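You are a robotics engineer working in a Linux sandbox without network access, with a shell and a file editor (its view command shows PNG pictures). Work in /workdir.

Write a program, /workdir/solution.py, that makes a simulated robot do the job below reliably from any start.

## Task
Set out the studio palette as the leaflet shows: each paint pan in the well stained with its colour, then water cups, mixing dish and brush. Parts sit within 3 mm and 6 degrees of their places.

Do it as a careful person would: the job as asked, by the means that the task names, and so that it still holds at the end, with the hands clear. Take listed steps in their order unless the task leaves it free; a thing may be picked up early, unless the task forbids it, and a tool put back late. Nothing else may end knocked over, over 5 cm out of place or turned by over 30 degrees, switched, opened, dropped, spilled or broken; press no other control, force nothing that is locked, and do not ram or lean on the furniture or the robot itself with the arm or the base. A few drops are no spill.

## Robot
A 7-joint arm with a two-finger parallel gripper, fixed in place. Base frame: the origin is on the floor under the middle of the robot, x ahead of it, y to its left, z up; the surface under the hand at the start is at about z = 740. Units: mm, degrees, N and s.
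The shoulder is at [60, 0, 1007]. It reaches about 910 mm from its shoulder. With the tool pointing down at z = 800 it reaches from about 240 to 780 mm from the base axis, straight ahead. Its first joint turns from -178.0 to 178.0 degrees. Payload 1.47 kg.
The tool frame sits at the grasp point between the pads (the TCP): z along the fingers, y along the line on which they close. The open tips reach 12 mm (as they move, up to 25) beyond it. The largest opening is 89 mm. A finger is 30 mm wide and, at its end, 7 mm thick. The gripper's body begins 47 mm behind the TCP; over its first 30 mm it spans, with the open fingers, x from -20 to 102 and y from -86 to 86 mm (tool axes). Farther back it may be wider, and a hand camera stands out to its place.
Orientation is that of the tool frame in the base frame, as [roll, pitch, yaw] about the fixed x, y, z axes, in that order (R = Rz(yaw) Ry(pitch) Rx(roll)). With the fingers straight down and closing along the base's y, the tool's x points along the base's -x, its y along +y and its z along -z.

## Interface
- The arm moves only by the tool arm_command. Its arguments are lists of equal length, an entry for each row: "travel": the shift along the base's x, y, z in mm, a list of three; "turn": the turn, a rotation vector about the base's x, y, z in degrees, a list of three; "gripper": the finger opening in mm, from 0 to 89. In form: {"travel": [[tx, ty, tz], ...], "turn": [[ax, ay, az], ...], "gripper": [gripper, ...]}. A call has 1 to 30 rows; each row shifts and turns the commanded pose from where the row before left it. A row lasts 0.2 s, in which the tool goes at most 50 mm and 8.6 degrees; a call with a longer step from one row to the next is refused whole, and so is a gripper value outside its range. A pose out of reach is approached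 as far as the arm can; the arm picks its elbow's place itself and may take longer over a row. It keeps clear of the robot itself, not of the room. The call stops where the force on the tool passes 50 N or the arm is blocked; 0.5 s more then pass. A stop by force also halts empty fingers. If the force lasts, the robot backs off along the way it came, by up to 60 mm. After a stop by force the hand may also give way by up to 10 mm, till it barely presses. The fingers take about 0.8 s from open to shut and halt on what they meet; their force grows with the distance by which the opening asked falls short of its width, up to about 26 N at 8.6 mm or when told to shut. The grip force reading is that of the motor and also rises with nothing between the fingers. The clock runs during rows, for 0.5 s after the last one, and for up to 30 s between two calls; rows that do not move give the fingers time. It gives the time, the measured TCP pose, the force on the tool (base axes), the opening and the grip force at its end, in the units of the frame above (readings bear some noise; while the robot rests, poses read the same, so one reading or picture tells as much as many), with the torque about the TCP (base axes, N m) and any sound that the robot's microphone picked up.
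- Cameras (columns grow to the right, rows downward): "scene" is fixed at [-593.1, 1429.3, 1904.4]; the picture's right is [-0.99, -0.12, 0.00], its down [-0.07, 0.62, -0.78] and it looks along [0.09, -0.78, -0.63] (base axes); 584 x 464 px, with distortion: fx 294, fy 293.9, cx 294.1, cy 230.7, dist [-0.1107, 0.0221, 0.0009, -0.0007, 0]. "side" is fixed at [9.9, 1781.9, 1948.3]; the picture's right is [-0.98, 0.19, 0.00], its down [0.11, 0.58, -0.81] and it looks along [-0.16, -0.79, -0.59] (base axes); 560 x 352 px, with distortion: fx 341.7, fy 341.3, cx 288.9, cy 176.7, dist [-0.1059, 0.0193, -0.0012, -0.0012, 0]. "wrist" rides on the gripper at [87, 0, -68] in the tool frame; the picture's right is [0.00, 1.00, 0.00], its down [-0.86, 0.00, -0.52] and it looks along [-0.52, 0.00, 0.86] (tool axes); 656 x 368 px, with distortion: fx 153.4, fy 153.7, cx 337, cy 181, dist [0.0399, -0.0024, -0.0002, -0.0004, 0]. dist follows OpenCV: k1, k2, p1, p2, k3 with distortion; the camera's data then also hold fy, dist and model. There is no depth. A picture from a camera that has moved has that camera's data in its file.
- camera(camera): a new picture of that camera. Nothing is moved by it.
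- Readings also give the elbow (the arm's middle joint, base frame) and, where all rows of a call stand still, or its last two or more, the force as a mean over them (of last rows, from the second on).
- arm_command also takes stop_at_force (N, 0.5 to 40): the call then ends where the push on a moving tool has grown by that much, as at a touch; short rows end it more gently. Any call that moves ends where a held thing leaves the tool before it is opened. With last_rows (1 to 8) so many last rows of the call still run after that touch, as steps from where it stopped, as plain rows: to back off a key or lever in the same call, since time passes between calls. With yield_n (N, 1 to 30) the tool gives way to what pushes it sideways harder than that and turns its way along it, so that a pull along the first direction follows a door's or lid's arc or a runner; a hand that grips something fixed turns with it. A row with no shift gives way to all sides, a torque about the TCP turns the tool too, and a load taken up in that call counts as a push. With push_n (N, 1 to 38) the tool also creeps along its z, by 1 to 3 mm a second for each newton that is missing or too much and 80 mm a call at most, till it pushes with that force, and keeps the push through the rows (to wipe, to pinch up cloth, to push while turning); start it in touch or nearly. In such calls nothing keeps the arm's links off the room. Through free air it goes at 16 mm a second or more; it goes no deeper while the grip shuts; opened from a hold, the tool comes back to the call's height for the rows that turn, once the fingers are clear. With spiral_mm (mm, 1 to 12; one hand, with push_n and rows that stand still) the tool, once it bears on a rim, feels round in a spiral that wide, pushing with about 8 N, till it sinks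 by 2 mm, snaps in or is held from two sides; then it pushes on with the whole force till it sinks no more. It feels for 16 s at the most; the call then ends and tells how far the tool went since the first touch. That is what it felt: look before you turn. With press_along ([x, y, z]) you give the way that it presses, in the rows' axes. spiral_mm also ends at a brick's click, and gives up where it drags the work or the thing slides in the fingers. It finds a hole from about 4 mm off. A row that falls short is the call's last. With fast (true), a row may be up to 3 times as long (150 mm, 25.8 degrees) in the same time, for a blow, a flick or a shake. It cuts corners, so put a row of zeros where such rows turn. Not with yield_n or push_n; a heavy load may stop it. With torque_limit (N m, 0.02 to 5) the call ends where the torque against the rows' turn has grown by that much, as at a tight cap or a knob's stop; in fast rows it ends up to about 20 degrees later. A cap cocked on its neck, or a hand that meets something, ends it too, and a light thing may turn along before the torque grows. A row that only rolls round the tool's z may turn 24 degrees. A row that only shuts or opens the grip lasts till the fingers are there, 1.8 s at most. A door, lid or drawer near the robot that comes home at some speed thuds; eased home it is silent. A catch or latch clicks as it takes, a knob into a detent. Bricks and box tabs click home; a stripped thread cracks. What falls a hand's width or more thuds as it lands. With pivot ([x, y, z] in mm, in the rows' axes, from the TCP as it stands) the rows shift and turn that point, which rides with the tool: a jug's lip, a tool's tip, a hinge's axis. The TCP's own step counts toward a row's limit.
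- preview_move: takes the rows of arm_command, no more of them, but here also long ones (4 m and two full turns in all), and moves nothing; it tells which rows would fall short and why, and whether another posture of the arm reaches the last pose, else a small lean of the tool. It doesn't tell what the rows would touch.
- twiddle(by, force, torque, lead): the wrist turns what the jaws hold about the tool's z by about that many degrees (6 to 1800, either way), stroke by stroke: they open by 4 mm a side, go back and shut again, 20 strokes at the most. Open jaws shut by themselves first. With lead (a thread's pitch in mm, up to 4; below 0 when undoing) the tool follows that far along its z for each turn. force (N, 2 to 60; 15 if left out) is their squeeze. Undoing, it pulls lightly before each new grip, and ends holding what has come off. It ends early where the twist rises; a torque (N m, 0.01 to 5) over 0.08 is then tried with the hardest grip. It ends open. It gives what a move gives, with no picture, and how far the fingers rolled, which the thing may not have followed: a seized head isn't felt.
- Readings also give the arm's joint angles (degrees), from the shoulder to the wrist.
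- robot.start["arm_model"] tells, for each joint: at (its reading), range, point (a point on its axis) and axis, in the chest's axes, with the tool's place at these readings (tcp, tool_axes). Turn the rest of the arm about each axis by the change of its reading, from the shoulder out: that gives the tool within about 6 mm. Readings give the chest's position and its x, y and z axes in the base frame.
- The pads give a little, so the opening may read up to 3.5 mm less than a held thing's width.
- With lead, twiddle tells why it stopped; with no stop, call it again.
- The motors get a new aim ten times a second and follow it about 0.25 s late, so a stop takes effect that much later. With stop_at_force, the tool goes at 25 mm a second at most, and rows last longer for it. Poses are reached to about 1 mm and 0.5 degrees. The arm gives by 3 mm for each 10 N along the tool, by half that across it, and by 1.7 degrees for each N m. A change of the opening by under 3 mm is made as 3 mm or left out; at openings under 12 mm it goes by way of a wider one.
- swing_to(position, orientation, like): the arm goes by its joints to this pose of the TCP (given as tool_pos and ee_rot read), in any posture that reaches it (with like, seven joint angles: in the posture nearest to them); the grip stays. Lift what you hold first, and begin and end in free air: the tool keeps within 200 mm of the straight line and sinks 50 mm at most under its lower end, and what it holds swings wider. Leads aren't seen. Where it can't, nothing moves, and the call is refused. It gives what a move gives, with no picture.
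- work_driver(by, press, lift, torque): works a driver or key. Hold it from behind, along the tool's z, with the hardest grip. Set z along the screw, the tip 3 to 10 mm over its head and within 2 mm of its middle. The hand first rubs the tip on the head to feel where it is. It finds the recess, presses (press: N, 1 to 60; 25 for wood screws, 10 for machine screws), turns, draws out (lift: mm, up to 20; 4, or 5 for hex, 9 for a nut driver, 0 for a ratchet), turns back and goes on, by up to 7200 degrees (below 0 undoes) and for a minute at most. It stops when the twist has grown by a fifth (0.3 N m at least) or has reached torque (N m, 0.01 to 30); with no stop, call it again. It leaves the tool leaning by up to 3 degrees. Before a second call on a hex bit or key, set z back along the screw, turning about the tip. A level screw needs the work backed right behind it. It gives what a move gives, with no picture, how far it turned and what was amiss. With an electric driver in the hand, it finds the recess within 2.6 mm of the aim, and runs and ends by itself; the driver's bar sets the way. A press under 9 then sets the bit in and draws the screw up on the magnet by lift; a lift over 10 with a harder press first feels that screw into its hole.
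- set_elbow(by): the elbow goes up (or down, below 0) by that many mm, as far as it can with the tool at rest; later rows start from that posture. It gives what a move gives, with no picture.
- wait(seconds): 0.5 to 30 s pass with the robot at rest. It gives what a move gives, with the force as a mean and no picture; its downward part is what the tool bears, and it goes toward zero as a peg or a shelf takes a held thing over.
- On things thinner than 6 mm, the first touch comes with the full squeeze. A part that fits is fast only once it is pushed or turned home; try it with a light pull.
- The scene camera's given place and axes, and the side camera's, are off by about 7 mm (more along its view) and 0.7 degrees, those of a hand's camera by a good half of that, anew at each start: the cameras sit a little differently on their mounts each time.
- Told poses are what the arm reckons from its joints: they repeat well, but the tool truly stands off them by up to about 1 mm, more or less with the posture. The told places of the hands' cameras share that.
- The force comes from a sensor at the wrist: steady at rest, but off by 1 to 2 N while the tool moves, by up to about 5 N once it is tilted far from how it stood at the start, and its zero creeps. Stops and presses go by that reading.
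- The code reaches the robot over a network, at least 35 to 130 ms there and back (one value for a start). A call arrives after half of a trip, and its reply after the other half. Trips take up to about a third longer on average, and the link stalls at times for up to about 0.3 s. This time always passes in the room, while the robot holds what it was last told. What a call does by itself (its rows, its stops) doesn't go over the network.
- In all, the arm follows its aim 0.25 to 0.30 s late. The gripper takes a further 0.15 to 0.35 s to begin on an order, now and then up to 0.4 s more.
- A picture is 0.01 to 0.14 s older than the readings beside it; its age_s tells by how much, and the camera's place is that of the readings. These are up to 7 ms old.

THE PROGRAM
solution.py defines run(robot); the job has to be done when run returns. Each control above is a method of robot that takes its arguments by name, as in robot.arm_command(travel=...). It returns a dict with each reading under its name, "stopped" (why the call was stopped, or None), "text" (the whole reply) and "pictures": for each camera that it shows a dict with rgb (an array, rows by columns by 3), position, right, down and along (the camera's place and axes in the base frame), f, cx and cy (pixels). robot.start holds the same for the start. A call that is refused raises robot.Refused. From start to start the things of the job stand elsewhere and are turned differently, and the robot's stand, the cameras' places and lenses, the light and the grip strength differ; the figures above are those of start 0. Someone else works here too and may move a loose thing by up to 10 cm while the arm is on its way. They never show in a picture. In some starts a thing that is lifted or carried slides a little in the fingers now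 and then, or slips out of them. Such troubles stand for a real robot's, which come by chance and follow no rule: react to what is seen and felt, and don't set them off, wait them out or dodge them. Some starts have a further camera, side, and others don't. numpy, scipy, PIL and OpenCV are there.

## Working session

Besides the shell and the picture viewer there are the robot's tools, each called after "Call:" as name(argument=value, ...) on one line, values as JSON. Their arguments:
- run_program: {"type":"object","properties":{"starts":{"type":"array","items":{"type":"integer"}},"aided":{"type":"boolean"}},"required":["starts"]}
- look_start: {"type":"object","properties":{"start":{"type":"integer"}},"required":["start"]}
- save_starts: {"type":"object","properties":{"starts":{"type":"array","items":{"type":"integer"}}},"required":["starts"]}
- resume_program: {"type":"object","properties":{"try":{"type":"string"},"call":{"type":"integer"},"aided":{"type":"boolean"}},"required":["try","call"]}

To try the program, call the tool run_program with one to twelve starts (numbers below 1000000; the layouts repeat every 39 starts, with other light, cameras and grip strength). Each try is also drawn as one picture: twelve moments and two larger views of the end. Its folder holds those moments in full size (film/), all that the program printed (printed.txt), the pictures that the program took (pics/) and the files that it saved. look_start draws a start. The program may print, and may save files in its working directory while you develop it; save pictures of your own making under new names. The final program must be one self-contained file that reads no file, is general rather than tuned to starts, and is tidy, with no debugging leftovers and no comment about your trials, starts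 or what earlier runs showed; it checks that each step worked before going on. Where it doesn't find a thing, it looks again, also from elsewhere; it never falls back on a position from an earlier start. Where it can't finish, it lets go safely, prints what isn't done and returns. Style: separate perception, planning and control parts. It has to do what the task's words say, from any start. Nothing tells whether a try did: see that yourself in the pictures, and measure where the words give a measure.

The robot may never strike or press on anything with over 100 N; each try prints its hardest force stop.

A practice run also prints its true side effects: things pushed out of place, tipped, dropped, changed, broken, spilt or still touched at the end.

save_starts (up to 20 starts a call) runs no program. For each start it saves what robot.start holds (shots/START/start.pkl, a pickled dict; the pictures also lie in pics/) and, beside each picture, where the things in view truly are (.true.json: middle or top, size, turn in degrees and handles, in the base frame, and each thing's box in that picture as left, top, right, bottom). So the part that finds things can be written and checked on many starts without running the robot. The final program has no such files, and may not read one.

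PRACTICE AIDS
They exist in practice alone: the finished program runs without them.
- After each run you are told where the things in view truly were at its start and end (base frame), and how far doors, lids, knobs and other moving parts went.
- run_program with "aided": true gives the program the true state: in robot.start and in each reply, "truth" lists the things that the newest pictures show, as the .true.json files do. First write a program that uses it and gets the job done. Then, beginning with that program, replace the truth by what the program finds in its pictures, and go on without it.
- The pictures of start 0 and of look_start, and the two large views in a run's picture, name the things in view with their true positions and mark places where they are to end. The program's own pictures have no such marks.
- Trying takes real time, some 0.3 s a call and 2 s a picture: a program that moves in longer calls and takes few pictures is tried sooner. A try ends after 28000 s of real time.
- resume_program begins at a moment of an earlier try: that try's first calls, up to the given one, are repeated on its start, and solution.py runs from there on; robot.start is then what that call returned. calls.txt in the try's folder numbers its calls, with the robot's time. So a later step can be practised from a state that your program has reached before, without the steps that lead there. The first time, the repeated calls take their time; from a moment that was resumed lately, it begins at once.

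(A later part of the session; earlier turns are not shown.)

```bash
cd /workdir; cat src/25_ground.py src/30_parts.py
```

```text
# =============================================================================
# Perception: the ground
# =============================================================================


def mosaic(views, points):
    """The colours at a grid of points, each the median of the three best views of it."""
    colours, merits = [], []
    for view in views:
        colour, seen = view.flattened(points)
        sight = view.eye - points
        colours.append(colour)
        merits.append(seen * sight[..., 2] / (sight ** 2).sum(-1))
    best = np.argsort(-np.array(merits), 0)[:3]
    colours = np.take_along_axis(np.array(colours), best[..., None], 0)
    seen = np.take_along_axis(np.array(merits), best, 0) > 0
    return np.median(np.where(seen[..., None], colours, colours[:1]), 0), seen[0]


class Ground:
    """The heights of table, mat and palette, and of the tall things that stand behind them.

    Its maps keep the frame that the palette had when they were made.
    """

    LOW, HIGH = np.array([-700, -400]), np.array([700, 500])

    def __init__(self, palette, views=None):
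        """Without pictures, all that lies well behind the palette counts as tall."""
        self.frame = self.palette = palette
        self.bare = np.full((self.HIGH - self.LOW)[::-1], TABLE_LEVEL, np.float32)
        if views:
            self.mat_low, self.mat_high = self._mat_outline(views)
            self.tall = self._tall_things(views)
            white = np.median(mosaic(views, level_grid(palette, PALETTE_LOW, PALETTE_HIGH, 0, 5))[0], (0, 1))
            self.cast = white / white.mean()
            self.paint(self.bare, carry(palette, corners((*self.mat_low, 0), (*self.mat_high, 0))), MAT_LEVEL)
        else:
            self.tall = self.bare.copy()
            self.tall[int(PALETTE_HIGH[1] + 115 - self.LOW[1]):] = TALLEST
        self.lay_palette(palette)

    def lay_palette(self, palette, placed=()):
        """Takes the palette, which may slide on the mat, to lie at this pose with these parts in it."""
        self.palette, self.floor = palette, self.bare.copy()

        def box(middle, size, level):
            self.paint(self.floor, carry(palette, box_ring(*size, 0) + (*middle, 0)), level)

        box((PALETTE_HIGH + PALETTE_LOW) / 2, PALETTE_HIGH - PALETTE_LOW, 0.0)
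        for x in (-FORK_X, FORK_X):
            box((x, FORK_Y), (6, 24), FORK_TOP)
            box((x, FORK_Y), (8, 14), FORK_SADDLE)
        for name in (name for name in HOMES if name != "brush"):
            pieces = [carry(palette @ HOMES[name], piece) for piece in SHAPES[name].pieces]
            if name in placed:
                for piece in pieces:
                    self.paint(self.floor, piece, self.local(piece)[:, 2].max())
            else:
                middle = pieces[0].mean(0)
                self.paint(self.floor, pieces[0] + 2.5 * unit(pieces[0] - middle), -WELL_DEPTH)

    def paint(self, heights, points, level):
        """Sets a map of heights to a level within the outline of some points."""
        cells = np.round(self.local(points)[:, :2] - self.LOW).astype(np.int32)
        return cv2.fillConvexPoly(heights, cv2.convexHull(cells), float(level))

    def _mat_outline(self, views):
        """The first long straight edge on each side of the palette."""
        step, low, high = 2.0, np.array([-520.0, -320.0]), np.array([520.0, 320.0])
        picture, seen = mosaic(views, level_grid(self.frame, low, high, MAT_LEVEL, step))
        tone = cv2.GaussianBlur(np.log(picture + 10), (0, 0), 0.8)
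        hue = tone - 0.7 * tone.mean(2, keepdims=True)
        outline = np.zeros((2, 2))
        for axis in (0, 1):
            rise = np.gradient(hue, axis=1 - axis) * seen[..., None]
            across = np.arange(low[1 - axis], high[1 - axis], step)
            span = np.abs(across) < 130 if axis == 0 else np.abs(np.abs(across) - 240) < 80
            profile = np.linalg.norm(np.median(np.compress(span, rise, axis), axis), axis=1)
            places = np.arange(low[axis], high[axis], step)
            for side, (sign, start) in enumerate(((-1, PALETTE_LOW[axis]), (1, PALETTE_HIGH[axis]))):
                outward = np.nonzero(sign * (places - start) > 25)[0][::sign]
                first = np.argmax(profile[outward] > 0.3 * profile[outward].max())
                outline[side, axis] = places[outward[first + profile[outward[first:first + 3]].argmax()]]
        return outline

    def _tall_things(self, views):
        """Heights for the leaflet and other large pale things beyond the mat, which lean back."""
        step = 5
        points = level_grid(self.frame, self.LOW, self.HIGH, TABLE_LEVEL, step)
        picture, seen = mosaic(views, points)
        hue = picture / (picture.mean(2, keepdims=True) + 1)
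        tint = np.linalg.norm(hue - np.median(hue[seen & self.is_on_palette(points)], 0), axis=2)
        behind = self.local(points)[..., 1] - self.mat_high[1]
        table = np.median(tint[seen & (behind > 15) & (behind < 45)])
        pale = (behind > 15) & (~seen | (tint < 0.5 * table))
        pale = cv2.morphologyEx(pale.astype(np.uint8), cv2.MORPH_OPEN, np.ones((3, 3), np.uint8))
        count, labels, stats, _ = cv2.connectedComponentsWithStats(pale)
        large = np.isin(labels, 1 + np.nonzero(stats[1:, cv2.CC_STAT_AREA] * step ** 2 > 6000)[0])
        large = np.maximum.accumulate(large, 0).astype(np.uint8)
        depth = cv2.distanceTransform(cv2.dilate(large, np.ones((3, 3), np.uint8)), cv2.DIST_L2, 3)
        heights = np.minimum(TABLE_LEVEL + depth * step * 4, TALLEST).astype(np.float32)
        return cv2.resize(heights, self.bare.shape[::-1], interpolation=cv2.INTER_LINEAR)

    def light(self, view):
        """How bright a picture is, by the mat, and the colour of its light, by the palette."""
        points = level_grid(self.frame, self.mat_low + 5, self.mat_high - 5, MAT_LEVEL, 10)
        colours, seen = view.flattened(points)
        seen &= ~self.is_on_palette(points, 15)
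        return self.cast * (np.median(colours[seen]) / MAT_GREY if seen.sum() > 20 else 1.0)

    def surroundings(self):
        """The corners of the box in which parts may lie."""
        return self.mat_low - 46, self.mat_high + (46, 70)

    def local(self, points):
        return carry(inverse(self.frame), points)

    def height(self, points, heights=None):
        """The height of the floor (or of another map of heights) under points."""
        cells = self.local(points)[..., :2] - self.LOW
        return pick(self.floor if heights is None else heights, cells) + self.frame[2, 3]

    def downhill(self, point, radius):
        """The way in which the floor steps down round a point, or None where it is level."""
        around, out = ring(radius, 0, 24)
        slope = -self.height(point + around) @ out
        return unit(slope) if np.linalg.norm(slope) > 15 else None

    def rest_heights(self, shape, rotations, spots):
        """For each rotation, the heights at which a part meets the floor with its middle over spots."""
        skin = shape.skin @ rotations.transpose(0, 2, 1)
        lowest = np.argsort(skin[..., 2], 1)[:, :len(shape.skin) * 2 // 3:len(shape.skin) // 60 + 1]
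        skin = np.take_along_axis(skin, lowest[..., None], 1)
        stride = (1, self.floor.shape[1])
        cells = (np.round(skin @ self.frame[:3, :2]) @ stride).astype(np.int32)[..., None] \
            + (np.round(self.local(spots)[:, :2] - self.LOW) @ stride).astype(np.int32)
        return (self.floor.take(cells, mode="clip") - skin[..., 2:].astype(np.float32)).max(1) + self.frame[2, 3]

    def is_on_palette(self, point, margin=0.0):
        spot = carry(inverse(self.palette), point)[..., :2]
        return ((spot > PALETTE_LOW - margin) & (spot < PALETTE_HIGH + margin)).all(-1)


# =============================================================================
# Perception: the parts
# =============================================================================

TURNED_OVER = pose(rotation=turn(Y * 180))
BUSY = 0.045
WALL_SHADE = 0.43
SURE = {PAINTED_PAN: 0.35, PALE_PAN: 0.24, WHITE_PAN: 0.3, CUP: 0.3, DISH: 0.33, BRUSH: 0.4}
FAINT = np.array([0.06, 0.14, 0.14])


class Part:
    """A part as it was last seen."""

    def __init__(self, shape, where, score=0.0):
        self.shape, self.pose, self.score = shape, where, score

    @property
    def centre(self):
        return self.pose[:3, 3]

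    @property
    def tilt(self):
        return angle_between(self.pose[:3, 2], Z)

    def pieces(self):
        """Points on each of the part's convex pieces."""
        return [carry(self.pose, piece) for piece in self.shape.pieces]

    def overlaps(self, other):
        """Whether the two reach well into each other."""
        if np.linalg.norm(self.centre - other.centre) > self.shape.radius + other.shape.radius:
            return False
        for a, b in ((self, other), (other, self)):
            inside = carry(inverse(a.pose) @ b.pose, np.vstack([b.shape.skin, 0.5 * b.shape.skin]))
            if (np.abs(inside) < a.shape.half * 0.75).all(1).mean() > 0.02:
                return True
        return False


def at_home(name, palette):
    return Part(SHAPES[name], palette @ HOMES[name])


def line_responses(before, middle, after, far_before, far_after):
    """How much tones sampled across a line look like a ridge, a step and an edge."""
    pale, left, right = middle[..., 3], far_before[..., 3], far_after[..., 3]
    ridge = np.minimum(pale - (left + right) / 2, 3 * (pale - np.maximum(left, right)))
    change = after - before
    return ridge, change[..., 3], np.sqrt((change[..., 0] ** 2 + change[..., 1] ** 2 + change[..., 2] ** 2) / 3)


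def saturated(response, faint):
    response = np.maximum(response - faint / 4, 0)
    return response / (response + faint)


def part_marks(view, shape, where, reach):
    """Where a picture shows a part's lines: points, pixels, directions, weights, strengths."""
    weights = shape.weights_from(carry(inverse(where), view.eye), where[2, :3])
    index = np.nonzero(weights)[0]
    if not len(index):
        return None
    points, axes = carry(where, shape.points[index]), where[:3, :3].T
    pixels, across = crossings(view, points, shape.along[index] @ axes, shape.toward[index] @ axes)
    good = view.shows(pixels + 2 * across) & view.shows(pixels - 2 * across)
    index, pixels, across = index[good], pixels[good], across[good]
    if not len(index):
        return None
    offsets = np.arange(-reach - 2.5, reach + 2.6, 0.5)
    tones = sample(view.tone, pixels[:, None] + across[:, None] * offsets[:, None])
    responses = line_responses(tones[:, 2:-6], tones[:, 4:-4], tones[:, 6:-2], tones[:, :-8], tones[:, 8:])
    looks, offsets = shape.looks[index], offsets[4:-4]
    nearness = 1 - 0.4 * (offsets / (reach + 0.5)) ** 2
    offset, height = best_peaks(np.choose(looks[:, None], responses) * nearness, offsets)
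    return (shape.points[index], pixels + across * offset[:, None], across, weights[index],
            saturated(height, FAINT[looks]))


LOOSE, LEVEL = (8, 8, 8, 20, 20, 20), (8, 8, 0, 0, 0, 20)


def fit_part(shape, where, views, spread=LOOSE, reaches=(4, 3, 2, 1.5), frame=None):
    """Fits a part's pose to pictures; it may shift and turn by spread along a frame's axes."""
    hub = pose(where[:3, 3], None if frame is None else frame[:3, :3])
    local, values = inverse(hub) @ where, np.zeros(6)
    score = 0.0
    for reach in reaches:
        marks = [(v, part_marks(v, shape, where, reach)) for v in views]
        marks = [(v, *m) for v, m in marks if m is not None]
        if not marks:
            break
        weights, strengths = (np.concatenate([m[k] for m in marks]) for k in (4, 5))

        def residuals(trial):
            moved = nudged(hub, trial) @ local
            return np.concatenate([((v.project(carry(moved, points)) - seen) * across).sum(1)
                                   for v, points, seen, across, _, _ in marks])

        values, misfit = solve(residuals, values, spread, 0.4 + reach / 4,
                               weights * strengths / (4 * shape.grain))
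        where = nudged(hub, values) @ local
        met = weights * strengths / (1 + (misfit / 0.9) ** 4)
        score = float(met.sum() / (weights.sum() + 30))
    return Part(shape, where, score)


def best_views(views, point, count, slanting=False):
    """The nearest views that show the surroundings of a point, from above or from aslant."""
    around = point + ring(25, 0, 8)[0]
    merits = []
    for view in views:
        steep = max(unit(view.eye - point)[2], 0)
        angle = steep * (1.08 - steep ** 2) if slanting else steep ** 0.5
        merits.append(view.shows(view.project(around)).mean() ** 3 * angle / np.linalg.norm(view.eye - point))
    return [views[i] for i in np.argsort(merits)[::-1][:count] if merits[i] > 0.3 * max(merits) > 0]


class Patch:
    """A piece of a picture as a camera facing it would see it, with maps of its lines."""

    WAYS = 16

    def __init__(self, view, centre, grain, half):
        sight = unit(centre - view.eye)
        right = unit(np.cross(sight, Y))
        self.axes = np.array([right, np.cross(sight, right), sight]).T
        self.eye, self.half, self.size = view.eye, half, 2 * half + 1
        self.zoom = np.linalg.norm(centre - view.eye) / grain
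        fine = (np.arange(2 * self.size) - self.size + 0.5) * grain / 2
        pixels = view.project(centre + fine[None, :, None] * right + fine[:, None, None] * self.axes[:, 1])
        tone = cv2.resize(sample(view.tone, pixels), None, fx=0.5, fy=0.5, interpolation=cv2.INTER_AREA)
        self.seen = cv2.erode(view.shows(pixels[::2, ::2]).astype(np.uint8), np.ones((3, 3), np.uint8))
        maps = []
        for way in ring(1, 0, self.WAYS)[0][:self.WAYS // 2, :2]:
            before, after, far_before, far_after = (
                cv2.warpAffine(tone, np.c_[np.eye(2), -way * d], tone.shape[:2], borderMode=cv2.BORDER_REPLICATE)
                for d in (-1, 1, -1.7, 1.7))
            maps.append(line_responses(before, tone, after, far_before, far_after))
        maps = np.array(maps).swapaxes(0, 1)
        maps = np.concatenate([maps, maps * np.float32([1, -1, 1])[:, None, None, None]], 1)
        maps -= 0.6 * np.roll(np.where([[[[0]]], [[[1]]], [[[0]]]], np.abs(maps), np.maximum(maps, 0)), self.WAYS // 4, 1)
        maps = saturated(maps, np.float32(FAINT)[:, None, None, None])
        maps = np.where(self.seen, maps * 255, 50).astype(np.uint8).reshape(-1, self.size)
        self.maps = cv2.dilate(maps, cv2.getStructuringElement(cv2.MORPH_CROSS, (3, 3))).ravel()

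    def project(self, points):
        local = (points - self.eye) @ self.axes
        return local[..., :2] / local[..., 2:] * self.zoom

    def _flat(self, pixels):
        pixels = np.round(pixels).astype(np.int32)
        return pixels[..., 0] + pixels[..., 1] * self.size

    def scores(self, shape, rotations, centres, count=36):
        """How well a shape shows in each rotation at each of that rotation's centres."""
< truncated lines 301-328 >
...30, 45) for axis in ring(1, 0, 8 + lean // 5)[0]]
        rotations += [r @ turn(Y * lean) for r in level[1][::2] for lean in (-18, 18)]
    elif downhill is not None:
        for lean, aside in ((16, -35), (16, 35), (26, 0), (36, -25), (36, 25)):
            rotations += [turn(turn(Z * aside) @ np.cross(Z, downhill) * lean) @ r for r in level[0]]
    return np.array(rotations)


def guesses(shape, patches, spot, ground, rests):
    """The few best poses of a shape within the tile round a spot."""
    step = 1.6 * shape.grain
    spots = level_grid(pose(spot, ground.frame[:3, :3]), [-7.5 * step] * 2, [8 * step] * 2, 0, step)
    spots = spots.reshape(-1, 3)
    rotations = resting_turns(shape, ground.downhill(spot, 30 * shape.grain), rests)
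    centres = np.repeat(spots[None], len(rotations), 0)
    centres[..., 2] = ground.rest_heights(shape, rotations, spots)
    if shape is BRUSH:
        rotations, centres = np.vstack([rotations] * 2), np.vstack([centres, centres + Z * CRADLE_HEIGHT])
    scores = np.mean([patch.scores(shape, rotations, centres) for patch in patches], 0)
    found = []
    for index in np.argsort(-scores.max(1))[:25]:
        where = pose(centres[index, scores[index].argmax()], rotations[index])
        if all(angle_between(where[:3, 2], other.pose[:3, 2]) > 28
               or np.linalg.norm(where[:3, 3] - other.centre) > 15 for other in found):
            found.append(Part(shape, where, scores[index].max()))
    return [part for part in found[:3] if part.score > max(0.25, found[0].score - 0.1)]


def search(shapes, views, ground, low, high, thorough=True):
    """Parts of these shapes (of one grain) within a box of the ground's frame, the best first.

    A search that is not thorough leaves out the palette and the rarer ways of lying.
    """
    grain, radius = shapes[0].grain, max(shape.radius for shape in shapes)
    tile = 16 * 1.6 * grain
    counts = np.ceil(np.subtract(high, low) / tile - 1e-6)
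    first = np.add(low, high) / 2 - (counts - 1) * tile / 2
    rough = []
    for spot in level_grid(ground.frame, first, first + (counts - 0.5) * tile, 0, tile).reshape(-1, 3):
        spot[2] = ground.height(spot) + 10
        if ground.height(spot, ground.tall) > spot[2] + 40 or (not thorough and ground.is_on_palette(spot, -5)):
            continue
        near = best_views(views, spot, 3, shapes[0] is CUP)
        around = spot + level_grid(np.eye(4), (-tile / 2,) * 2, (tile / 2 + 1,) * 2, 0, tile / 4)
        if near and np.min([pick(v.busy, v.project(around)) for v in near[:2]], 0).max() > BUSY:
            patches = [Patch(v, spot, grain, int((radius + tile * 0.75) / grain) + 4) for v in near]
            rough += [part for shape in shapes for part in guesses(shape, patches, spot, ground, 5 if thorough else 3)]
    rough.sort(key=lambda part: -part.score)
    fitted = []
    for i, part in enumerate(rough):
        rivals = [other.score for other in rough[:i] if other.shape is part.shape
                  and np.linalg.norm(other.centre - part.centre) < 0.7 * radius]
        if len(rivals) < 4 and max(rivals, default=0) < part.score + 0.12:
            fitted.append(fit_part(part.shape, part.pose, best_views(views, part.centre, 4, part.shape is CUP)))
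    return sorted(fitted, key=lambda part: -part.score)


def wall_colours(pan, views, heights, least=0.0):
    """For each wall of a pan that shows so many pixels high: the view, the wall's normal, its colours at heights."""
    along = np.linspace(-0.3, 0.3, 5)[None, :, None]
    for view in best_views(views, pan.centre, 5):
        for out, run in ((X, Y), (-X, Y), (Y, X), (-Y, X)):
            points = carry(pan.pose, (out / 2 + along * run) * PAN_SIZE + Z * np.reshape(heights, (-1, 1, 1)))
            colours, seen = view.flattened(points)
            normal, sight = pan.pose[:3, :3] @ out, view.eye - points[0, 2]
            facing = normal @ unit(sight)
            pixels = facing * PAN_SIZE[2] * view.focal[0] / np.linalg.norm(sight)
            if facing > 0.25 and seen.mean() > 0.7 and pixels > least:
                yield view, normal, np.median(colours, 1)


def lit_colour(pan, views, ground):
    """The colour of a pan's paint where it is well lit but neither burnt out nor in glare, or None."""
    samples = [(view, np.median(rows, 0)) for view, normal, rows in wall_colours(pan, views, (1.7, 2.7, 3.7))
               if normal[2] > 0.6]
    top = level_grid(pan.pose, (-6.5, -11), (7, 12), PAN_SIZE[2] / 2, 5.5)
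    for view in best_views(views, pan.centre, 5):
        colour, seen = view.flattened(top)
        if pan.tilt < 53 and pan.pose[:3, 2] @ unit(view.eye - pan.centre) > 0.35 and seen.mean() > 0.7:
            samples.append((view, np.median(colour[seen], 0)))
    samples = [(view, colour) for view, colour in samples if colour.max() < 251] or samples
    colours = sorted((colour / ground.light(view) for view, colour in samples), key=lambda c: -abs(tint(c)))
    return np.median(colours[:(len(colours) + 1) // 2], 0) if colours else None


def tint(colours):
    """Hue and saturation as the angle and the size of a complex number."""
    return colours @ np.exp(2j * np.pi * np.arange(3) / 3) / (np.max(colours, -1) + 1e-6)


def colour_misfits(colour, scatter=1.0):
    """How far a colour is from each paint, in units of the usual scatter; hue is steadier than the rest."""
    paints = np.array([well[3] for well in PAN_WELLS.values()], float)
    depth = np.abs(tint(paints))
    off = (tint(colour) / tint(paints) - 1) * depth / (1 + 10 / (colour.max() + 1))
    shade = np.log((colour.max() + 20) / (paints.max(1) + 20))
    misfits = [off.imag / (0.016 + 0.025 * depth), off.real / (0.018 + 0.08 * depth), shade / 0.17]
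    return dict(zip(PAN_WELLS, np.linalg.norm(misfits, axis=0) / scatter))


def paint_misfits(pan, views, ground):
    """How far a pan's paint is from each named one, or None; face down it shows only its shaded band."""
    if pan.tilt < 135:
        colour = lit_colour(pan, views, ground)
        return None if colour is None else colour_misfits(colour)
    colours = [row / ground.light(view) for view, _, rows in wall_colours(pan, views, (1.5, 3.5), 5.5) for row in rows]
    return colour_misfits(np.mean(sorted(colours, key=min)[:2], 0) / WALL_SHADE, 1.8) if colours else None


def looks_white(misfits):
    return misfits["white"] < min(misfits.values()) + 1


def naming_cost(misfits, name):
    """How much speaks against a name: its paint's misfit, and more where another suits better."""
    return 0.6 * misfits[name] + 1.5 * (misfits[name] - min(misfits.values()))


def distinct(parts, others=()):
    """Those of the parts, the best first, that reach into no better one and none of the others."""
    kept = []
    for part in parts:
        if not any(part.overlaps(other) for other in [*kept, *others]):
            kept.append(part)
    return kept


def mouth_shade(cup, views, ground):
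    """How bright a cup's open end looks, or None if no picture shows it."""
    disc = carry(cup.pose, ring(10, CUP_HEIGHT / 2, 12)[0])[None]
    shades = []
    for view in views:
        colours, seen = view.flattened(disc)
        if unit(view.eye - disc[0, 0]) @ cup.pose[:3, 2] > 0.3 and seen.all():
            shades.append(np.median(colours[0] / ground.light(view)))
    return np.mean(shades) if shades else None


def steeliness(cup, views, ground):
    """From 0.3 to 1: how much the wall of a cup on the palette looks like steel, not like paint or palette."""
    if not ground.is_on_palette(cup.centre, 10):
        return 1.0
    wall = np.vstack([ring(CUP_RADIUS, z, 24)[0] for z in (-11, -4, 4, 11)])
    points, out = carry(cup.pose, wall), unit(wall * (1, 1, 0)) @ cup.pose[:3, :3].T
    around = level_grid(pose(cup.centre * (1, 1, 0)), (-70, -70), (71, 71), ground.palette[2, 3], 7)
    steel = []
    for view in best_views(views, cup.centre, 4, True):
        colours, seen = view.flattened(around)
        white = colours[seen & ground.is_on_palette(around, -3)].mean(-1)
        white = np.percentile(white, 65) if len(white) > 30 else np.inf
        colours, seen = view.flattened(points[None])
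        colours = colours[seen & ((unit(view.eye - points) * out).sum(1) > 0.25)] / ground.cast
        steel += list((colours.mean(1) < 0.8 * white) & (np.ptp(colours, axis=1) < 12 + 0.25 * colours.max(1)))
    return float(np.interp(np.mean(steel), (0.4, 0.7), (0.3, 1.0))) if len(steel) > 10 else 0.7


def laid_down(shape, where, ground):
    """A pose moved up or down till the part meets the floor, if that is but a little way."""
    gap = ground.rest_heights(shape, where[None, :3, :3], where[None, :3, 3])[0, 0] - where[2, 3]
    return shifted(where, Z * gap) if abs(gap) < 6 else where


def settled(part, views, ground):
    """The part laid exactly on a face, if it seems to rest on one on level ground."""
    for rest, _ in part.shape.rests:
        ups = [rest[2], rest[2] * (-1, -1, 1)]
        if part.shape.is_round:
            ups = [unit(part.pose[2, :3] * (1, 1, 0)) * np.hypot(*rest[2, :2]) + Z * rest[2, 2]]
        for up in ups:
            up = part.pose[:3, :3] @ up
            if angle_between(up, Z) < 7:
                rotation = Rotation.align_vectors([Z], [up])[0].as_matrix() @ part.pose[:3, :3]
                height = ground.rest_heights(part.shape, rotation[None], part.centre[None])[0, 0]
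                level = fit_part(part.shape, pose((*part.centre[:2], height), rotation), views, LEVEL)
                share = 0.9 if part.shape.radius > 40 else 0.8 if ground.is_on_palette(part.centre) else 0.6
                if abs(height - part.centre[2]) < 4.5 and level.score > share * part.score:
                    return level
    return part


def merit(part, views, ground):
    """A fit's score, weighed by how the part lies and what its faces look like."""
    floor = ground.rest_heights(part.shape, part.pose[None, :3, :3], part.centre + ring(3, 0, 6)[0]).min()
    score = part.score * np.interp(floor - part.centre[2], (1.5, 3.5), (1.0, 0.6))
    if part.shape is CUP:
        score *= steeliness(part, views, ground)
        shade = mouth_shade(part, views, ground) if abs(part.tilt - 90) < 25 else None
        if shade is not None:
            return score * np.interp(shade, (35, 65), (1.25, 0.6))
    if part.shape in (PAINTED_PAN, PALE_PAN) and part.tilt > 135:
        foot = paint_misfits(Part(part.shape, part.pose @ TURNED_OVER), views, ground)
        return score * (1.0 if foot is None else 1.3 if looks_white(foot) else 0.3)
    return score * np.interp(part.tilt, (100, 112, 160, 170), (1.0, 0.7, 0.7, 0.9))


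def best_reading(shape, fits, views, ground):
    """The pose that suits a shape best, starting from rival fits of one part, also turned over."""
    views = best_views(views, fits[0].centre, 4, shape is CUP)
    starts = [fit.pose for fit in fits[:4]]
    if shape is not DISH:
        starts += [laid_down(shape, start @ TURNED_OVER, ground) for start in starts[:2]]
    readings = [settled(fit_part(shape, start, views), views, ground) for start in starts]
    return max(readings, key=lambda reading: merit(reading, views, ground))


def pan_costs(pan, views, ground):
    """How much speaks against each name for a pan. One that looks white may be another lying face down."""
    upright = Part(pan.shape, pan.pose @ TURNED_OVER) if pan.tilt > 135 else pan
    misfits = paint_misfits(upright, views, ground)
    costs = {name: naming_cost(misfits, name) if misfits else 4.0 for name in PAN_WELLS}
    if misfits and upright.tilt < 45 and looks_white(misfits):
        turned = fit_part(PAINTED_PAN, laid_down(pan.shape, upright.pose @ TURNED_OVER, ground), views)
        band = paint_misfits(turned, views, ground)
        for name in PAN_WELLS if turned.score > 0.35 else ():
            cost = naming_cost(band, name) if band else 3.0
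            costs[name] = costs[name] + np.clip(cost - 3, 0, 6) if name == "white" else min(costs[name], 1 + cost / 2)
    return costs


def name_pans(fits, names, views, ground, others):
    """Tells by their paint which of the fitted pans are the named ones."""
    pans = distinct([fit for fit in fits if fit.score > 0.3], others)
    cost = np.full((len(names), len(pans) + len(names)), 6.0)
    for j, pan in enumerate(pans):
        costs = pan_costs(pan, best_views(views, pan.centre, 5), ground)
        cost[:, j] = [min(costs[name] + 14 * max(0.0, 0.55 - pan.score), 7) for name in names]
    named = {}
    for i, j in zip(*linear_sum_assignment(cost)):
        if j < len(pans) and cost[i, j] < 6:
            rivals = [fit for fit in fits if np.linalg.norm(fit.centre - pans[j].centre) < 12]
            named[names[i]] = best_reading(SHAPES[names[i]], rivals, views, ground)
    return named


def candidates(name, views, ground, low, high, others, count=1, thorough=True):
    """What may be the named part within a box of the ground's frame, the likeliest first."""
    shape = SHAPES[name]
    if shape.kind == "pan":
        fits = search([PAINTED_PAN, WHITE_PAN], views, ground, low, high, thorough)
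        return list(name_pans(fits, [name], views, ground, others).values())
    fits = [fit for fit in search([shape], views, ground, low, high, thorough) if fit.score > 0.6 * SURE[shape]]
    fits.sort(key=lambda fit: -merit(fit, views, ground))
    return [best_reading(shape, [fit for fit in fits if np.linalg.norm(fit.centre - best.centre) < 12], views, ground)
            for best in distinct(fits, others)[:count]]


def confirmed(name, part, views, ground):
    """The part fitted anew if the pictures still show it about where it was, or None.

    A pan that lies face down shows weakly, and so does a cup's bright rim against the white palette.
    """
    found, sure = best_reading(part.shape, [part], views, ground), SURE[part.shape]
    if name in PAN_WELLS and pan_costs(found, views, ground)[name] > 8:
        return None
    if name in CUPS:
        sure *= 0.63 if found.tilt < 50 and ground.is_on_palette(found.centre) else 1.0
        sure /= max(steeliness(found, views, ground), 0.8)
    elif found.tilt > 135:
        sure *= 0.7
    shift = np.linalg.norm(found.centre - part.centre)
    seen_twice = part.score > sure and shift < 2.5 and angle_between(found.pose[:3, 2], part.pose[:3, 2]) < 8
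    return found if shift < 8 and found.score > max(0.22, sure + (-0.05 if seen_twice else 0.05)) else None


def off_home(name, part, palette):
    """How far a part is from its place: level distance, height and angle; the forks centre the brush."""
    home = palette @ HOMES[name]
    shift = (part.centre - home[:3, 3]) @ palette[:3, :3] * (1, 0.5 if part.shape is BRUSH else 1, 1)
    angle = angle_between(part.pose[:3, 2], home[:3, 2])
    if not part.shape.is_round:
        angle = np.hypot(angle, wrap(bearing(part.pose[:3, 0]) - bearing(home[:3, 0]), 180))
    return np.array([np.linalg.norm(shift[:2]), abs(shift[2]), angle])
```

```bash
cd /workdir; cat src/40_kinematics.py src/50_grips.py src/60_arm.py
```

```text
# =============================================================================
# Planning: postures and paths
# =============================================================================


class Kinematics:
    """The arm's chain, from the model that the robot gives at the start."""

    def __init__(self, start):
        model = start["arm_model"]
        chest = pose(start["chest position"], np.array(start["chest axes"], float).T)
        self.zero = np.array(model["at"], float)
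        self.limits = np.array(model["range"], float)
        self.points = carry(chest, model["point"])
        self.axes = unit(np.array(model["axis"], float) @ chest[:3, :3].T)
        self.tool = pose(carry(chest, model["tcp"]), reading_pose(start)[:3, :3])
        self.shoulder = self.points[1]

    def forward(self, joints):
        """The tool's pose and how it changes with each joint (per degree)."""
        chain, points, axes = np.eye(4), [], []
        for point, axis, angle in zip(self.points, self.axes, joints - self.zero):
            points.append(chain[:3, :3] @ point + chain[:3, 3])
            axes.append(chain[:3, :3] @ axis)
            rotation = turn(axis * angle)
            chain = chain @ pose(point - rotation @ point, rotation)
        tool, axes = chain @ self.tool, np.array(axes)
        return tool, np.vstack([np.radians(np.cross(axes, tool[:3, 3] - points)).T / 5, axes.T])

    def azimuth(self, point):
        return bearing(point - self.shoulder)

    def spin(self, tool):
        """How far the camera's side is turned from pointing away from the robot."""
        outward = self.azimuth(tool[:3, 3])
        upright = Rotation.align_vectors([-Z], [tool[:3, 2]])[0].as_matrix()
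        return wrap(bearing(upright @ tool[:3, 0]) - outward)

    def posture(self, tool):
        """Elbow-up joint angles for a tool pose, well inside all limits, or None."""
        wrist = tool[:3, 3] - 247 * tool[:3, 2]
        if not 130 < np.linalg.norm((wrist - self.shoulder)[:2]) < 730:
            return None
        joints = np.array([self.azimuth(wrist), 15, 0, 100, 0, 60, -self.spin(tool)], float)
        for _ in range(40):
            now, slope = self.forward(joints)
            error = np.r_[(tool[:3, 3] - now[:3, 3]) / 5,
                          np.degrees(cv2.Rodrigues(tool[:3, :3] @ now[:3, :3].T)[0].ravel())]
            if np.abs(error).max() < 0.1:
                joints[6] = wrap(joints[6])
                inside = (joints > self.limits[:, 0] + 10) & (joints < self.limits[:, 1] - 10)
                return joints if inside.all() and joints[3] > 38 else None
            slope[:, 2] = 0
            change = slope.T @ np.linalg.solve(slope @ slope.T + 0.002 * np.eye(6), error)
            joints = joints + change * min(1.0, 25 / np.abs(change).max())
        return None

    def freedom(self, joints):
        """How far the joints are from their limits; below 1 the posture is cramped."""
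        room = np.minimum(joints - self.limits[:, 0], self.limits[:, 1] - joints)
        return float((room / (35, 15, 35, 5, 25, 15, 8)).min())

    def glide(self, start, end, joints):
        """Poses along a straight way, the wrist rolling the way that its joint allows."""
        first = -joints[6] + wrap(self.spin(start) + joints[6])
        roll = first - self.spin(end)
        unrolled = end[:3, :3] @ turn(-Z * roll)
        swing = turn_vector(unrolled @ start[:3, :3].T)
        shift = end[:3, 3] - start[:3, 3]
        total = swing + roll * start[:3, 2]
        count = int(max(np.linalg.norm(shift) / 44, np.linalg.norm(total) / 7.5)) + 1
        return [pose(start[:3, 3] + shift * s, turn(swing * s) @ start[:3, :3] @ turn(Z * roll * s))
                for s in np.arange(1, count + 1) / count]


def reading_pose(reading):
    return pose(reading["tool_pos"],
                Rotation.from_euler("xyz", reading["ee_rot"], degrees=True).as_matrix())


def between(start, end, step=44.0):
    """Poses along the straight way between two nearby poses."""
    shift, swing = end[:3, 3] - start[:3, 3], turn_vector(end[:3, :3] @ start[:3, :3].T)
    count = int(max(np.linalg.norm(shift) / step, np.linalg.norm(swing) / 7.5)) + 1
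    return [pose(start[:3, 3] + shift * s, turn(swing * s) @ start[:3, :3])
            for s in np.arange(1, count + 1) / count]


def nearest_on(path, tool):
    """The pose on a path of straight pieces that is nearest to the tool."""
    a, b = min(zip(path, path[1:]), key=lambda ends: np.linalg.norm((ends[0] + ends[1] - 2 * tool)[:3, 3]))
    way = unit(b[:3, 3] - a[:3, 3])
    return shifted(b, way * ((tool - b)[:3, 3] @ way))


def hand_boxes(opening):
    """Boxes round the hand: both fingers, the body, the camera and the wrist."""
    half, tip = opening / 2, tip_reach(opening)
    return [((-15, half, tip - 40), (15, half + 9, tip)),
            ((-15, -half - 9, tip - 40), (15, -half, tip)),
            ((-20, -half - 24, -47), (20, half + 24, tip - 38)),
            ((-22, -half - 42, -77), (22, half + 42, -47)),
            ((20, -48, -90), (102, 48, -47)),
            ((-42, -62, -150), (42, 62, -77)),
            ((-52, -52, -290), (52, 52, -150))]


@functools.lru_cache(maxsize=None)
def hand_points(opening):
    """Points on the hand's surface; close together on the fingers."""
    points = []
    for index, (low, high) in enumerate(hand_boxes(opening)):
        spacing = (4, 4, 10, 12, 12, 20, 25)[index]
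        lines = [np.linspace(a, b, int(abs(b - a) / spacing) + 2) for a, b in zip(low, high)]
        grid = np.stack(np.meshgrid(*lines), -1).reshape(-1, 3)
        points.append(grid[((grid == low) | (grid == high)).any(1)])
    return np.vstack(points)


def lowest_point(tool, opening):
    """The height of the hand's lowest point."""
    return (hand_points(round(opening)) @ tool[2, :3]).min() + tool[2, 3]


def backed(tool, by):
    """A tool pose drawn back along the fingers."""
    return shifted(tool, -by * tool[:3, 2])


def viewpoint(target, distance, heading, lean, floor):
    """The tool's pose from which the camera faces a point, the hand above a floor."""
    axes = hand_axes(heading, lean)
    sight = axes @ CAMERA_AXIS
    tool = pose(target - sight * distance - axes @ CAMERA_PLACE, axes)
    short = max(0.0, floor - lowest_point(tool, OPEN))
    return shifted(tool, sight * short / sight[2])


# =============================================================================
# Planning: room, grips and places
# =============================================================================

# How much wider than a part the fingers open round it: as a rule, and where room is short.
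SLACK, SNUG = 9.0, 5.0


class Room:
    """What the hand has to keep clear of: the ground and the parts that lie about."""

    def __init__(self, ground, parts=(), blocks=(), headroom=0.0):
        self.ground = ground
        self.cruise = max([ground.palette[2, 3] + 38 + headroom,
                           *(piece[:, 2].max() + 10 for part in parts for piece in part.pieces())])
        self.hub = ground.palette[:3, 3] + Z * 100
        self.heights = np.maximum(ground.floor, ground.tall)
        for points in [*blocks, *(piece for part in parts for piece in part.pieces())]:
            block = ground.paint(np.full_like(self.heights, TABLE_LEVEL), points, ground.local(points)[:, 2].max())
            np.maximum(self.heights, block, self.heights)
        self.snug, self.tight, self.wide = (
            cv2.dilate(self.heights, cv2.getStructuringElement(cv2.MORPH_ELLIPSE, (n, n))) for n in (3, 5, 13))

    def clearance(self, tool, opening, heights):
        points = carry(tool, hand_points(round(opening)))
        return float((points[:, 2] - self.ground.height(points, heights)).min())

    def is_open(self, tool, opening):
        return self.clearance(tool, opening, self.wide) > 6

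    def risk(self, tool, width, way, slack=SLACK):
        """How close the hand comes to things when it leaves a grip along a way; inf if it touches."""
        heights, least = (self.tight, 1.2) if slack == SLACK else (self.snug, 0.7)
        for where, opening in ((tool, width + slack), (tool, width), (shifted(tool, way * 12), width + slack)):
            if self.clearance(where, opening, heights) < least:
                return np.inf
        return float(np.clip((1.2 - self.clearance(tool, width + slack, self.wide)) / 3, 0, 1.5))

    def pulled_in(self, tool):
        """A pose brought forward from the tall things, so that the hand can turn freely."""
        excess = max(0.0, self.ground.local(tool[:3, 3])[1] - 20)
        return shifted(tool, -excess * self.ground.frame[:3, 1])

    def free_spots(self, radius):
        """Points of the mat with nothing within a radius, and how much room each has."""
        free = cv2.distanceTransform((self.heights == MAT_LEVEL).astype(np.uint8), cv2.DIST_L2, 5)
        spots = level_grid(self.ground.frame, self.ground.mat_low, self.ground.mat_high, MAT_LEVEL, 15)
        spots = spots.reshape(-1, 3)
        space = self.ground.height(spots, free) - self.ground.frame[2, 3]
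        enough = space >= min(radius, space.max())
        return spots[enough], space[enough]


# For each kind: middles of grips along its z, and how far past them the fingertips may reach, with costs.
GRIPS = {"pan": ((0.0,), ((3.0, 0.0), (-1.0, 0.3), (-5.0, 0.7))),
         "cup": ((0.0,), ((6.0, 0.0), (-2.0, 0.1), (2.5, 0.8))),
         "dish": ((8.0,), ((3.5, 0.0), (1.0, 0.4), (-1.5, 0.8))),
         "brush": ((0.0, -22.0, 22.0, -44.0), ((6.0, 0.0), (3.5, 0.4), (1.5, 1.5)))}
# The tilt from which each kind of part, let go, surely falls on its foot.
RIGHTING = {"pan": 31.0, "cup": 21.0, "dish": 1.0, "brush": 1.0}

Plan = collections.namedtuple("Plan", "cost grip width slack release home")


def levelled(part):
    """A part's pose; a round one is turned about its axis till its y is level."""
    if not part.shape.is_round or part.tilt < 2:
        return part.pose
    return part.pose @ pose(rotation=turn(Z * bearing(-part.pose[2, :3])))


def pad_area(shape, grip, width):
    """About how much of a pad (in square mm) bears on a box."""
    pad = level_grid(pose(rotation=turn(X * 90)), (-10.5, 0), (11, 15), 0, 1.0) + Z * (tip_reach(width) - 14.5)
    return (np.abs(carry(grip, pad)) < shape.half).all(-1).sum()


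def grips(part, cramped=False):
    """Ways to hold a part: cost, the tool's pose in the part's frame and the width held.

    Where it is cramped, a pan may also be held off its middle or by its very top.
    """
    shape, kind = part.shape, part.shape.kind
    if shape.is_round:
        closings = [(way, 2 * shape.half[0]) for way in ring(1, 0, 24)[0]]
    else:
        widths = list(zip((X, Y, Z), PAN_SIZE)) if kind == "pan" else [(X, TAB_SIZE[0])]
        closings = [(side * way, width) for way, width in widths for side in (-1, 1)]
    middles, depths = GRIPS[kind]
    offsets = (0.0,)
    if cramped and kind == "pan":
        offsets, depths = (0.0, -7.0, 7.0, -14.0, 14.0), (*depths, (-2.7, 0.8), (-9.0, 1.2))
    for (closing, width), pitch in itertools.product(closings, range(-180, 180, 15)):
        along = turn(closing * pitch) @ (X if closing[2] else -Z)
        axes = np.array([np.cross(closing, along), closing, along]).T
        lean = angle_between(part.pose[:3, :3] @ along, -Z)
        if lean > 62 or abs(part.pose[2, :3] @ closing) > 0.7:
            continue
        for middle, (depth, cost), offset in itertools.product(middles, depths, offsets):
            grip = pose(Z * middle + along * (depth - tip_reach(width)) + axes[:, 0] * offset, axes)
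            if kind == "pan":
                holds = pad_area(shape, grip, width) > (70 if cramped else 140)
            elif kind == "dish":
                holds = lowest_point(grip, width) > shape.rings[0, 0, 2] + 0.7
            else:
                holds = depth > 0 or abs(along[2]) > 0.7
            if holds:
                yield cost + (lean / 25) ** 2 + width / 60 + abs(middle - middles[0] + offset) / 12, grip, width


class Planner:
    """Chooses how to grip a part and where to take it."""

    def __init__(self, kinematics, room):
        self.kinematics, self.room = kinematics, room

    def _awkwardness(self, tool):
        return (abs(self.kinematics.spin(tool)) / 150) ** 4

    def _in_reach(self, tool):
        return all(self.kinematics.posture(t) is not None for t in (tool, backed(tool, 35), shifted(tool, Z * 50)))

    def homings(self, name, grip, width):
        """The hand's poses that put a part in its place, with their costs."""
        palette = self.room.ground.palette
        for angle in range(0, 360, 15 if SHAPES[name].is_round else 180):
            home = HOMES[name] @ pose(rotation=turn(Z * angle))
            tool = palette @ home @ grip
            lean = angle_between(tool[:3, 2], -Z)
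            if lean < 31:
                outward = unit(home[:3, 3] * (1, 1, 0)) @ (home @ grip)[:3, 0]
                yield ((lean / 20) ** 2 + self._awkwardness(tool) + 0.3 * outward
                       + self.room.risk(tool, width, Z)), tool, home

    def _set_down_spots(self, part):
        spots, space = self.room.free_spots(part.shape.radius + 22)
        reach = np.linalg.norm((spots - self.kinematics.shoulder)[:, :2], axis=1)
        cost = (np.abs(reach - 480) / 80) ** 2 - np.minimum(space, 70) / 15 \
            + np.linalg.norm(spots - part.centre, axis=1) / 250
        chosen = []
        for spot in spots[np.argsort(cost)]:
            if len(chosen) < 3 and all(np.linalg.norm(spot - other) > 60 for other in chosen):
                chosen.append(spot)
        return chosen

    def set_downs(self, part, grip, width, spots=None):
        """The hand's poses that leave a part on the mat the right way up, or nearer to it."""
        shape, held = part.shape, inverse(grip)
        leans = []
        for lean in range(-20, 61, 5):
            tilt = angle_between(hand_axes(0, lean) @ held[:3, 2], Z)
            off = abs(tilt - 90) if shape is BRUSH else tilt
            if off <= RIGHTING[shape.kind] + 0.1:
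                leans.append((off / 20 + (lean / 45) ** 2, lean))
            elif part.tilt > 135 and 80 < tilt < 106:
                leans.append((3 + abs(tilt - 90) / 20 + (lean / 45) ** 2 + width / -20, lean))
        for rank, spot in enumerate(spots or self._set_down_spots(part)):
            for (cost, lean), aside in itertools.product(sorted(leans)[:3], (0, -40, 40, -80, 80)):
                rotation = hand_axes(self.kinematics.azimuth(spot) + aside, lean) @ held[:3, :3]
                yield self._on_the_mat(shape, spot, rotation, grip, width, cost + rank / 3 + abs(aside) / 100)

    def shifts(self, part, grip, width, spots=None):
        """The hand's poses that leave a part as it lies, but where there is room and an easy reach."""
        for rank, spot in enumerate(spots or self._set_down_spots(part)):
            for aside in (0, -40, 40):
                angle = self.kinematics.azimuth(spot) - self.kinematics.azimuth(part.centre) + aside
                rotation = turn(Z * angle) @ part.pose[:3, :3]
                yield self._on_the_mat(part.shape, spot, rotation, grip, width, rank / 3 + abs(aside) / 100)

    def _on_the_mat(self, shape, spot, rotation, grip, width, cost):
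        tool = pose(spot - Z * (shape.skin @ rotation[2]).min(), rotation) @ grip
        return cost + self.room.risk(tool, width, -tool[:3, 2]), tool, None

    def _picks(self, part, slack):
        """The grips that there is room for, the best first."""
        picks = []
        for cost, grip, width in grips(part, slack < SLACK):
            tool = part.pose @ grip
            risk = self.room.risk(tool, width, -tool[:3, 2], slack)
            if risk < np.inf:
                picks.append((cost + risk + self._awkwardness(tool), grip, width))
        return sorted(picks, key=lambda pick: pick[0])

    def _best_plans(self, part, picks, slack, ends):
        """The few best plans that join a grip to one of its ends."""
        plans, tried = [], 0
        for cost, grip, width in picks:
            options = sorted((end for end in ends(grip, width) if end[0] < np.inf), key=lambda end: end[0])
            if options and self._in_reach(part.pose @ grip):
                reached = (end for end in options if self._in_reach(end[1]))
                plans += [Plan(cost + more, grip, width, slack, tool, home)
                          for more, tool, home in itertools.islice(reached, 1)]
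                tried += 1
            if tried >= 12:
                break
        return sorted(plans, key=lambda plan: plan.cost)[:4]

    def plans(self, name, part, aside=False):
        """Ways to take a part home, the best first, and then ways to set it down for a new grip."""
        spots = self._set_down_spots(part)
        for slack in (SLACK, SNUG):
            picks = self._picks(part, slack)
            for ends in (lambda grip, width: self.homings(name, grip, width),
                         lambda grip, width: self.set_downs(part, grip, width, spots),
                         lambda grip, width: self.shifts(part, grip, width, spots))[aside:]:
                yield from self._best_plans(part, picks, slack, ends)
# =============================================================================
# Control
# =============================================================================


# How far the arm may come to rest from where it is told to be.
STICKING = np.array([0.6, 0.6, 0.6, 0.35, 0.35, 0.35])


class Trouble(Exception):
    """A step did not work out; the job may try it again another way."""


class Lost(Trouble):
    """A part is nowhere to be seen."""


class Arm:
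    """Moves the tool and keeps track of where it is told to be and where it is."""

    def __init__(self, robot):
        self.robot = robot
        self.kinematics = Kinematics(robot.start)
        self.mount = Mount(robot.start["pictures"]["wrist"], reading_pose(robot.start))
        self.grip = OPEN
        self.load = np.zeros((1, 3))
        self._note(robot.start)
        self.aim = self.tool

    def _note(self, reading):
        self.tool = reading_pose(reading)
        self.opening = float(reading["width"])
        self.joints = np.array(reading["joint angles"], float)
        self.force = np.array(reading["contact_force"], float)

    def _rows(self, poses):
        steps = list(zip([self.aim] + poses, poses))
        return {"travel": [(b[:3, 3] - a[:3, 3]).tolist() for a, b in steps],
                "turn": [turn_vector(b[:3, :3] @ a[:3, :3].T).tolist() for a, b in steps],
                "gripper": [float(self.grip)] * len(poses)}

    def follow(self, poses, **options):
        """Runs through the poses; tells whether the last one was reached."""
        for first in range(0, len(poses), 30):
            rows = poses[first:first + 30]
            reading = self.robot.arm_command(**self._rows(rows), **options)
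            self._note(reading)
            self.aim = nearest_on([self.aim] + rows, self.tool) if reading["stopped"] else rows[-1]
            off = difference(self.aim, self.tool)
            if not options:
                self.aim = nudged(self.aim, off - np.clip(off, -STICKING, STICKING))
            if reading["stopped"] or np.abs(off).max() > 5:
                return False
        return True

    def can_follow(self, poses):
        stride = len(poses) // 29 + 1
        poses = poses[::-1][::stride][::-1]
        try:
            return "would fall short" not in self.robot.preview_move(**self._rows(poses))["text"]
        except self.robot.Refused:
            return False

    def move(self, target, step=44.0, **options):
        return self.follow(between(self.aim, target, step), **options)

        self.grip = float(np.clip(opening, 0, OPEN))
        self.follow([self.aim])

    def swing(self, target):
        """Goes by the joints into the elbow-up posture of a pose."""
        joints = self.kinematics.posture(target)
        if joints is None:
            return False
        angles = Rotation.from_matrix(target[:3, :3]).as_euler("xyz", degrees=True)
        try:
            reading = self.robot.swing_to(position=target[:3, 3].tolist(),
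                                          orientation=angles.tolist(), like=joints.tolist())
        except self.robot.Refused:
            return False
        self._note(reading)
        there = np.linalg.norm(self.tool[:3, 3] - target[:3, 3]) < 3
        self.aim = target if there else self.tool
        return bool(there)

    def feel(self, target, step, force, slow=15.0):
        """Creeps to a pose, the last stretch in small steps; tells whether it got there without a touch."""
        back = self.aim[:3, 3] - target[:3, 3]
        if np.linalg.norm(back) < slow + 5:
            return self.move(target, step, stop_at_force=force)
        near = shifted(target, unit(back) * slow)
        return self.follow(between(self.aim, near, 5) + between(near, target, step), stop_at_force=force)

    def raised(self, tool, floor):
        """A pose lifted till the hand and what it holds are above a floor."""
        lowest = min(lowest_point(tool, self.grip), carry(tool, self.load)[:, 2].min())
        return shifted(tool, Z * max(0.0, floor - lowest))

    def _routes(self, target, room):
        """Ways up, across and down to a target: straight, or turning well away from tall things."""
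        first, last = self.raised(self.aim, room.cruise), self.raised(target, room.cruise)
        for start, end in ((first, last), (room.pulled_in(first), room.pulled_in(last))):
            across = [self.raised(t, room.cruise) for t in self.kinematics.glide(start, end, self.joints)]
            if all(room.is_open(t, self.grip) for t in across[:-1]) or start is not first:
                poses = [self.aim]
                for waypoint in [first, start, *across, last, target]:
                    if np.abs(difference(poses[-1], waypoint)).max() > 0.05:
                        poses += between(poses[-1], waypoint, 48.0)
                yield poses[1:] or [target]

    def _glide(self, target, room, then):
        for poses in self._routes(target, room):
            if self.can_follow(poses + list(then)):
                if not self.follow(poses):
                    raise Trouble("the arm was stopped on its way")
                return True
        return False

    def travel(self, target, room, then=()):
        """Goes to a target from which the further poses are in reach; tells whether it could.

        Where the straight way would cramp the arm, it first changes posture over the palette.
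        """
        freedom = self.kinematics.freedom
        if freedom(self.joints) > 1 and self._glide(target, room, then) and freedom(self.joints) > 0.35:
            return True
        for share in (0.5, 0.8, 0.0):
            spot = room.hub + (target[:3, 3] - room.hub) * (share, share, 0)
            twist = self.kinematics.azimuth(spot) - self.kinematics.azimuth(target[:3, 3])
            over = room.pulled_in(self.raised(pose(spot, turn(Z * twist) @ target[:3, :3]), room.cruise + 55))
            if self.kinematics.posture(over) is None:
                continue
            self.move(self.raised(self.aim, room.cruise))
            self.move(room.pulled_in(self.raised(self.aim, room.cruise + 55)))
            if self.swing(over) and self._glide(target, room, then):
                return True
        return self._glide(target, room, then)

    def look(self):
        picture = self.robot.camera(camera="wrist")["pictures"]["wrist"]
        return View(picture, self.tool, self.opening, self.mount)
```

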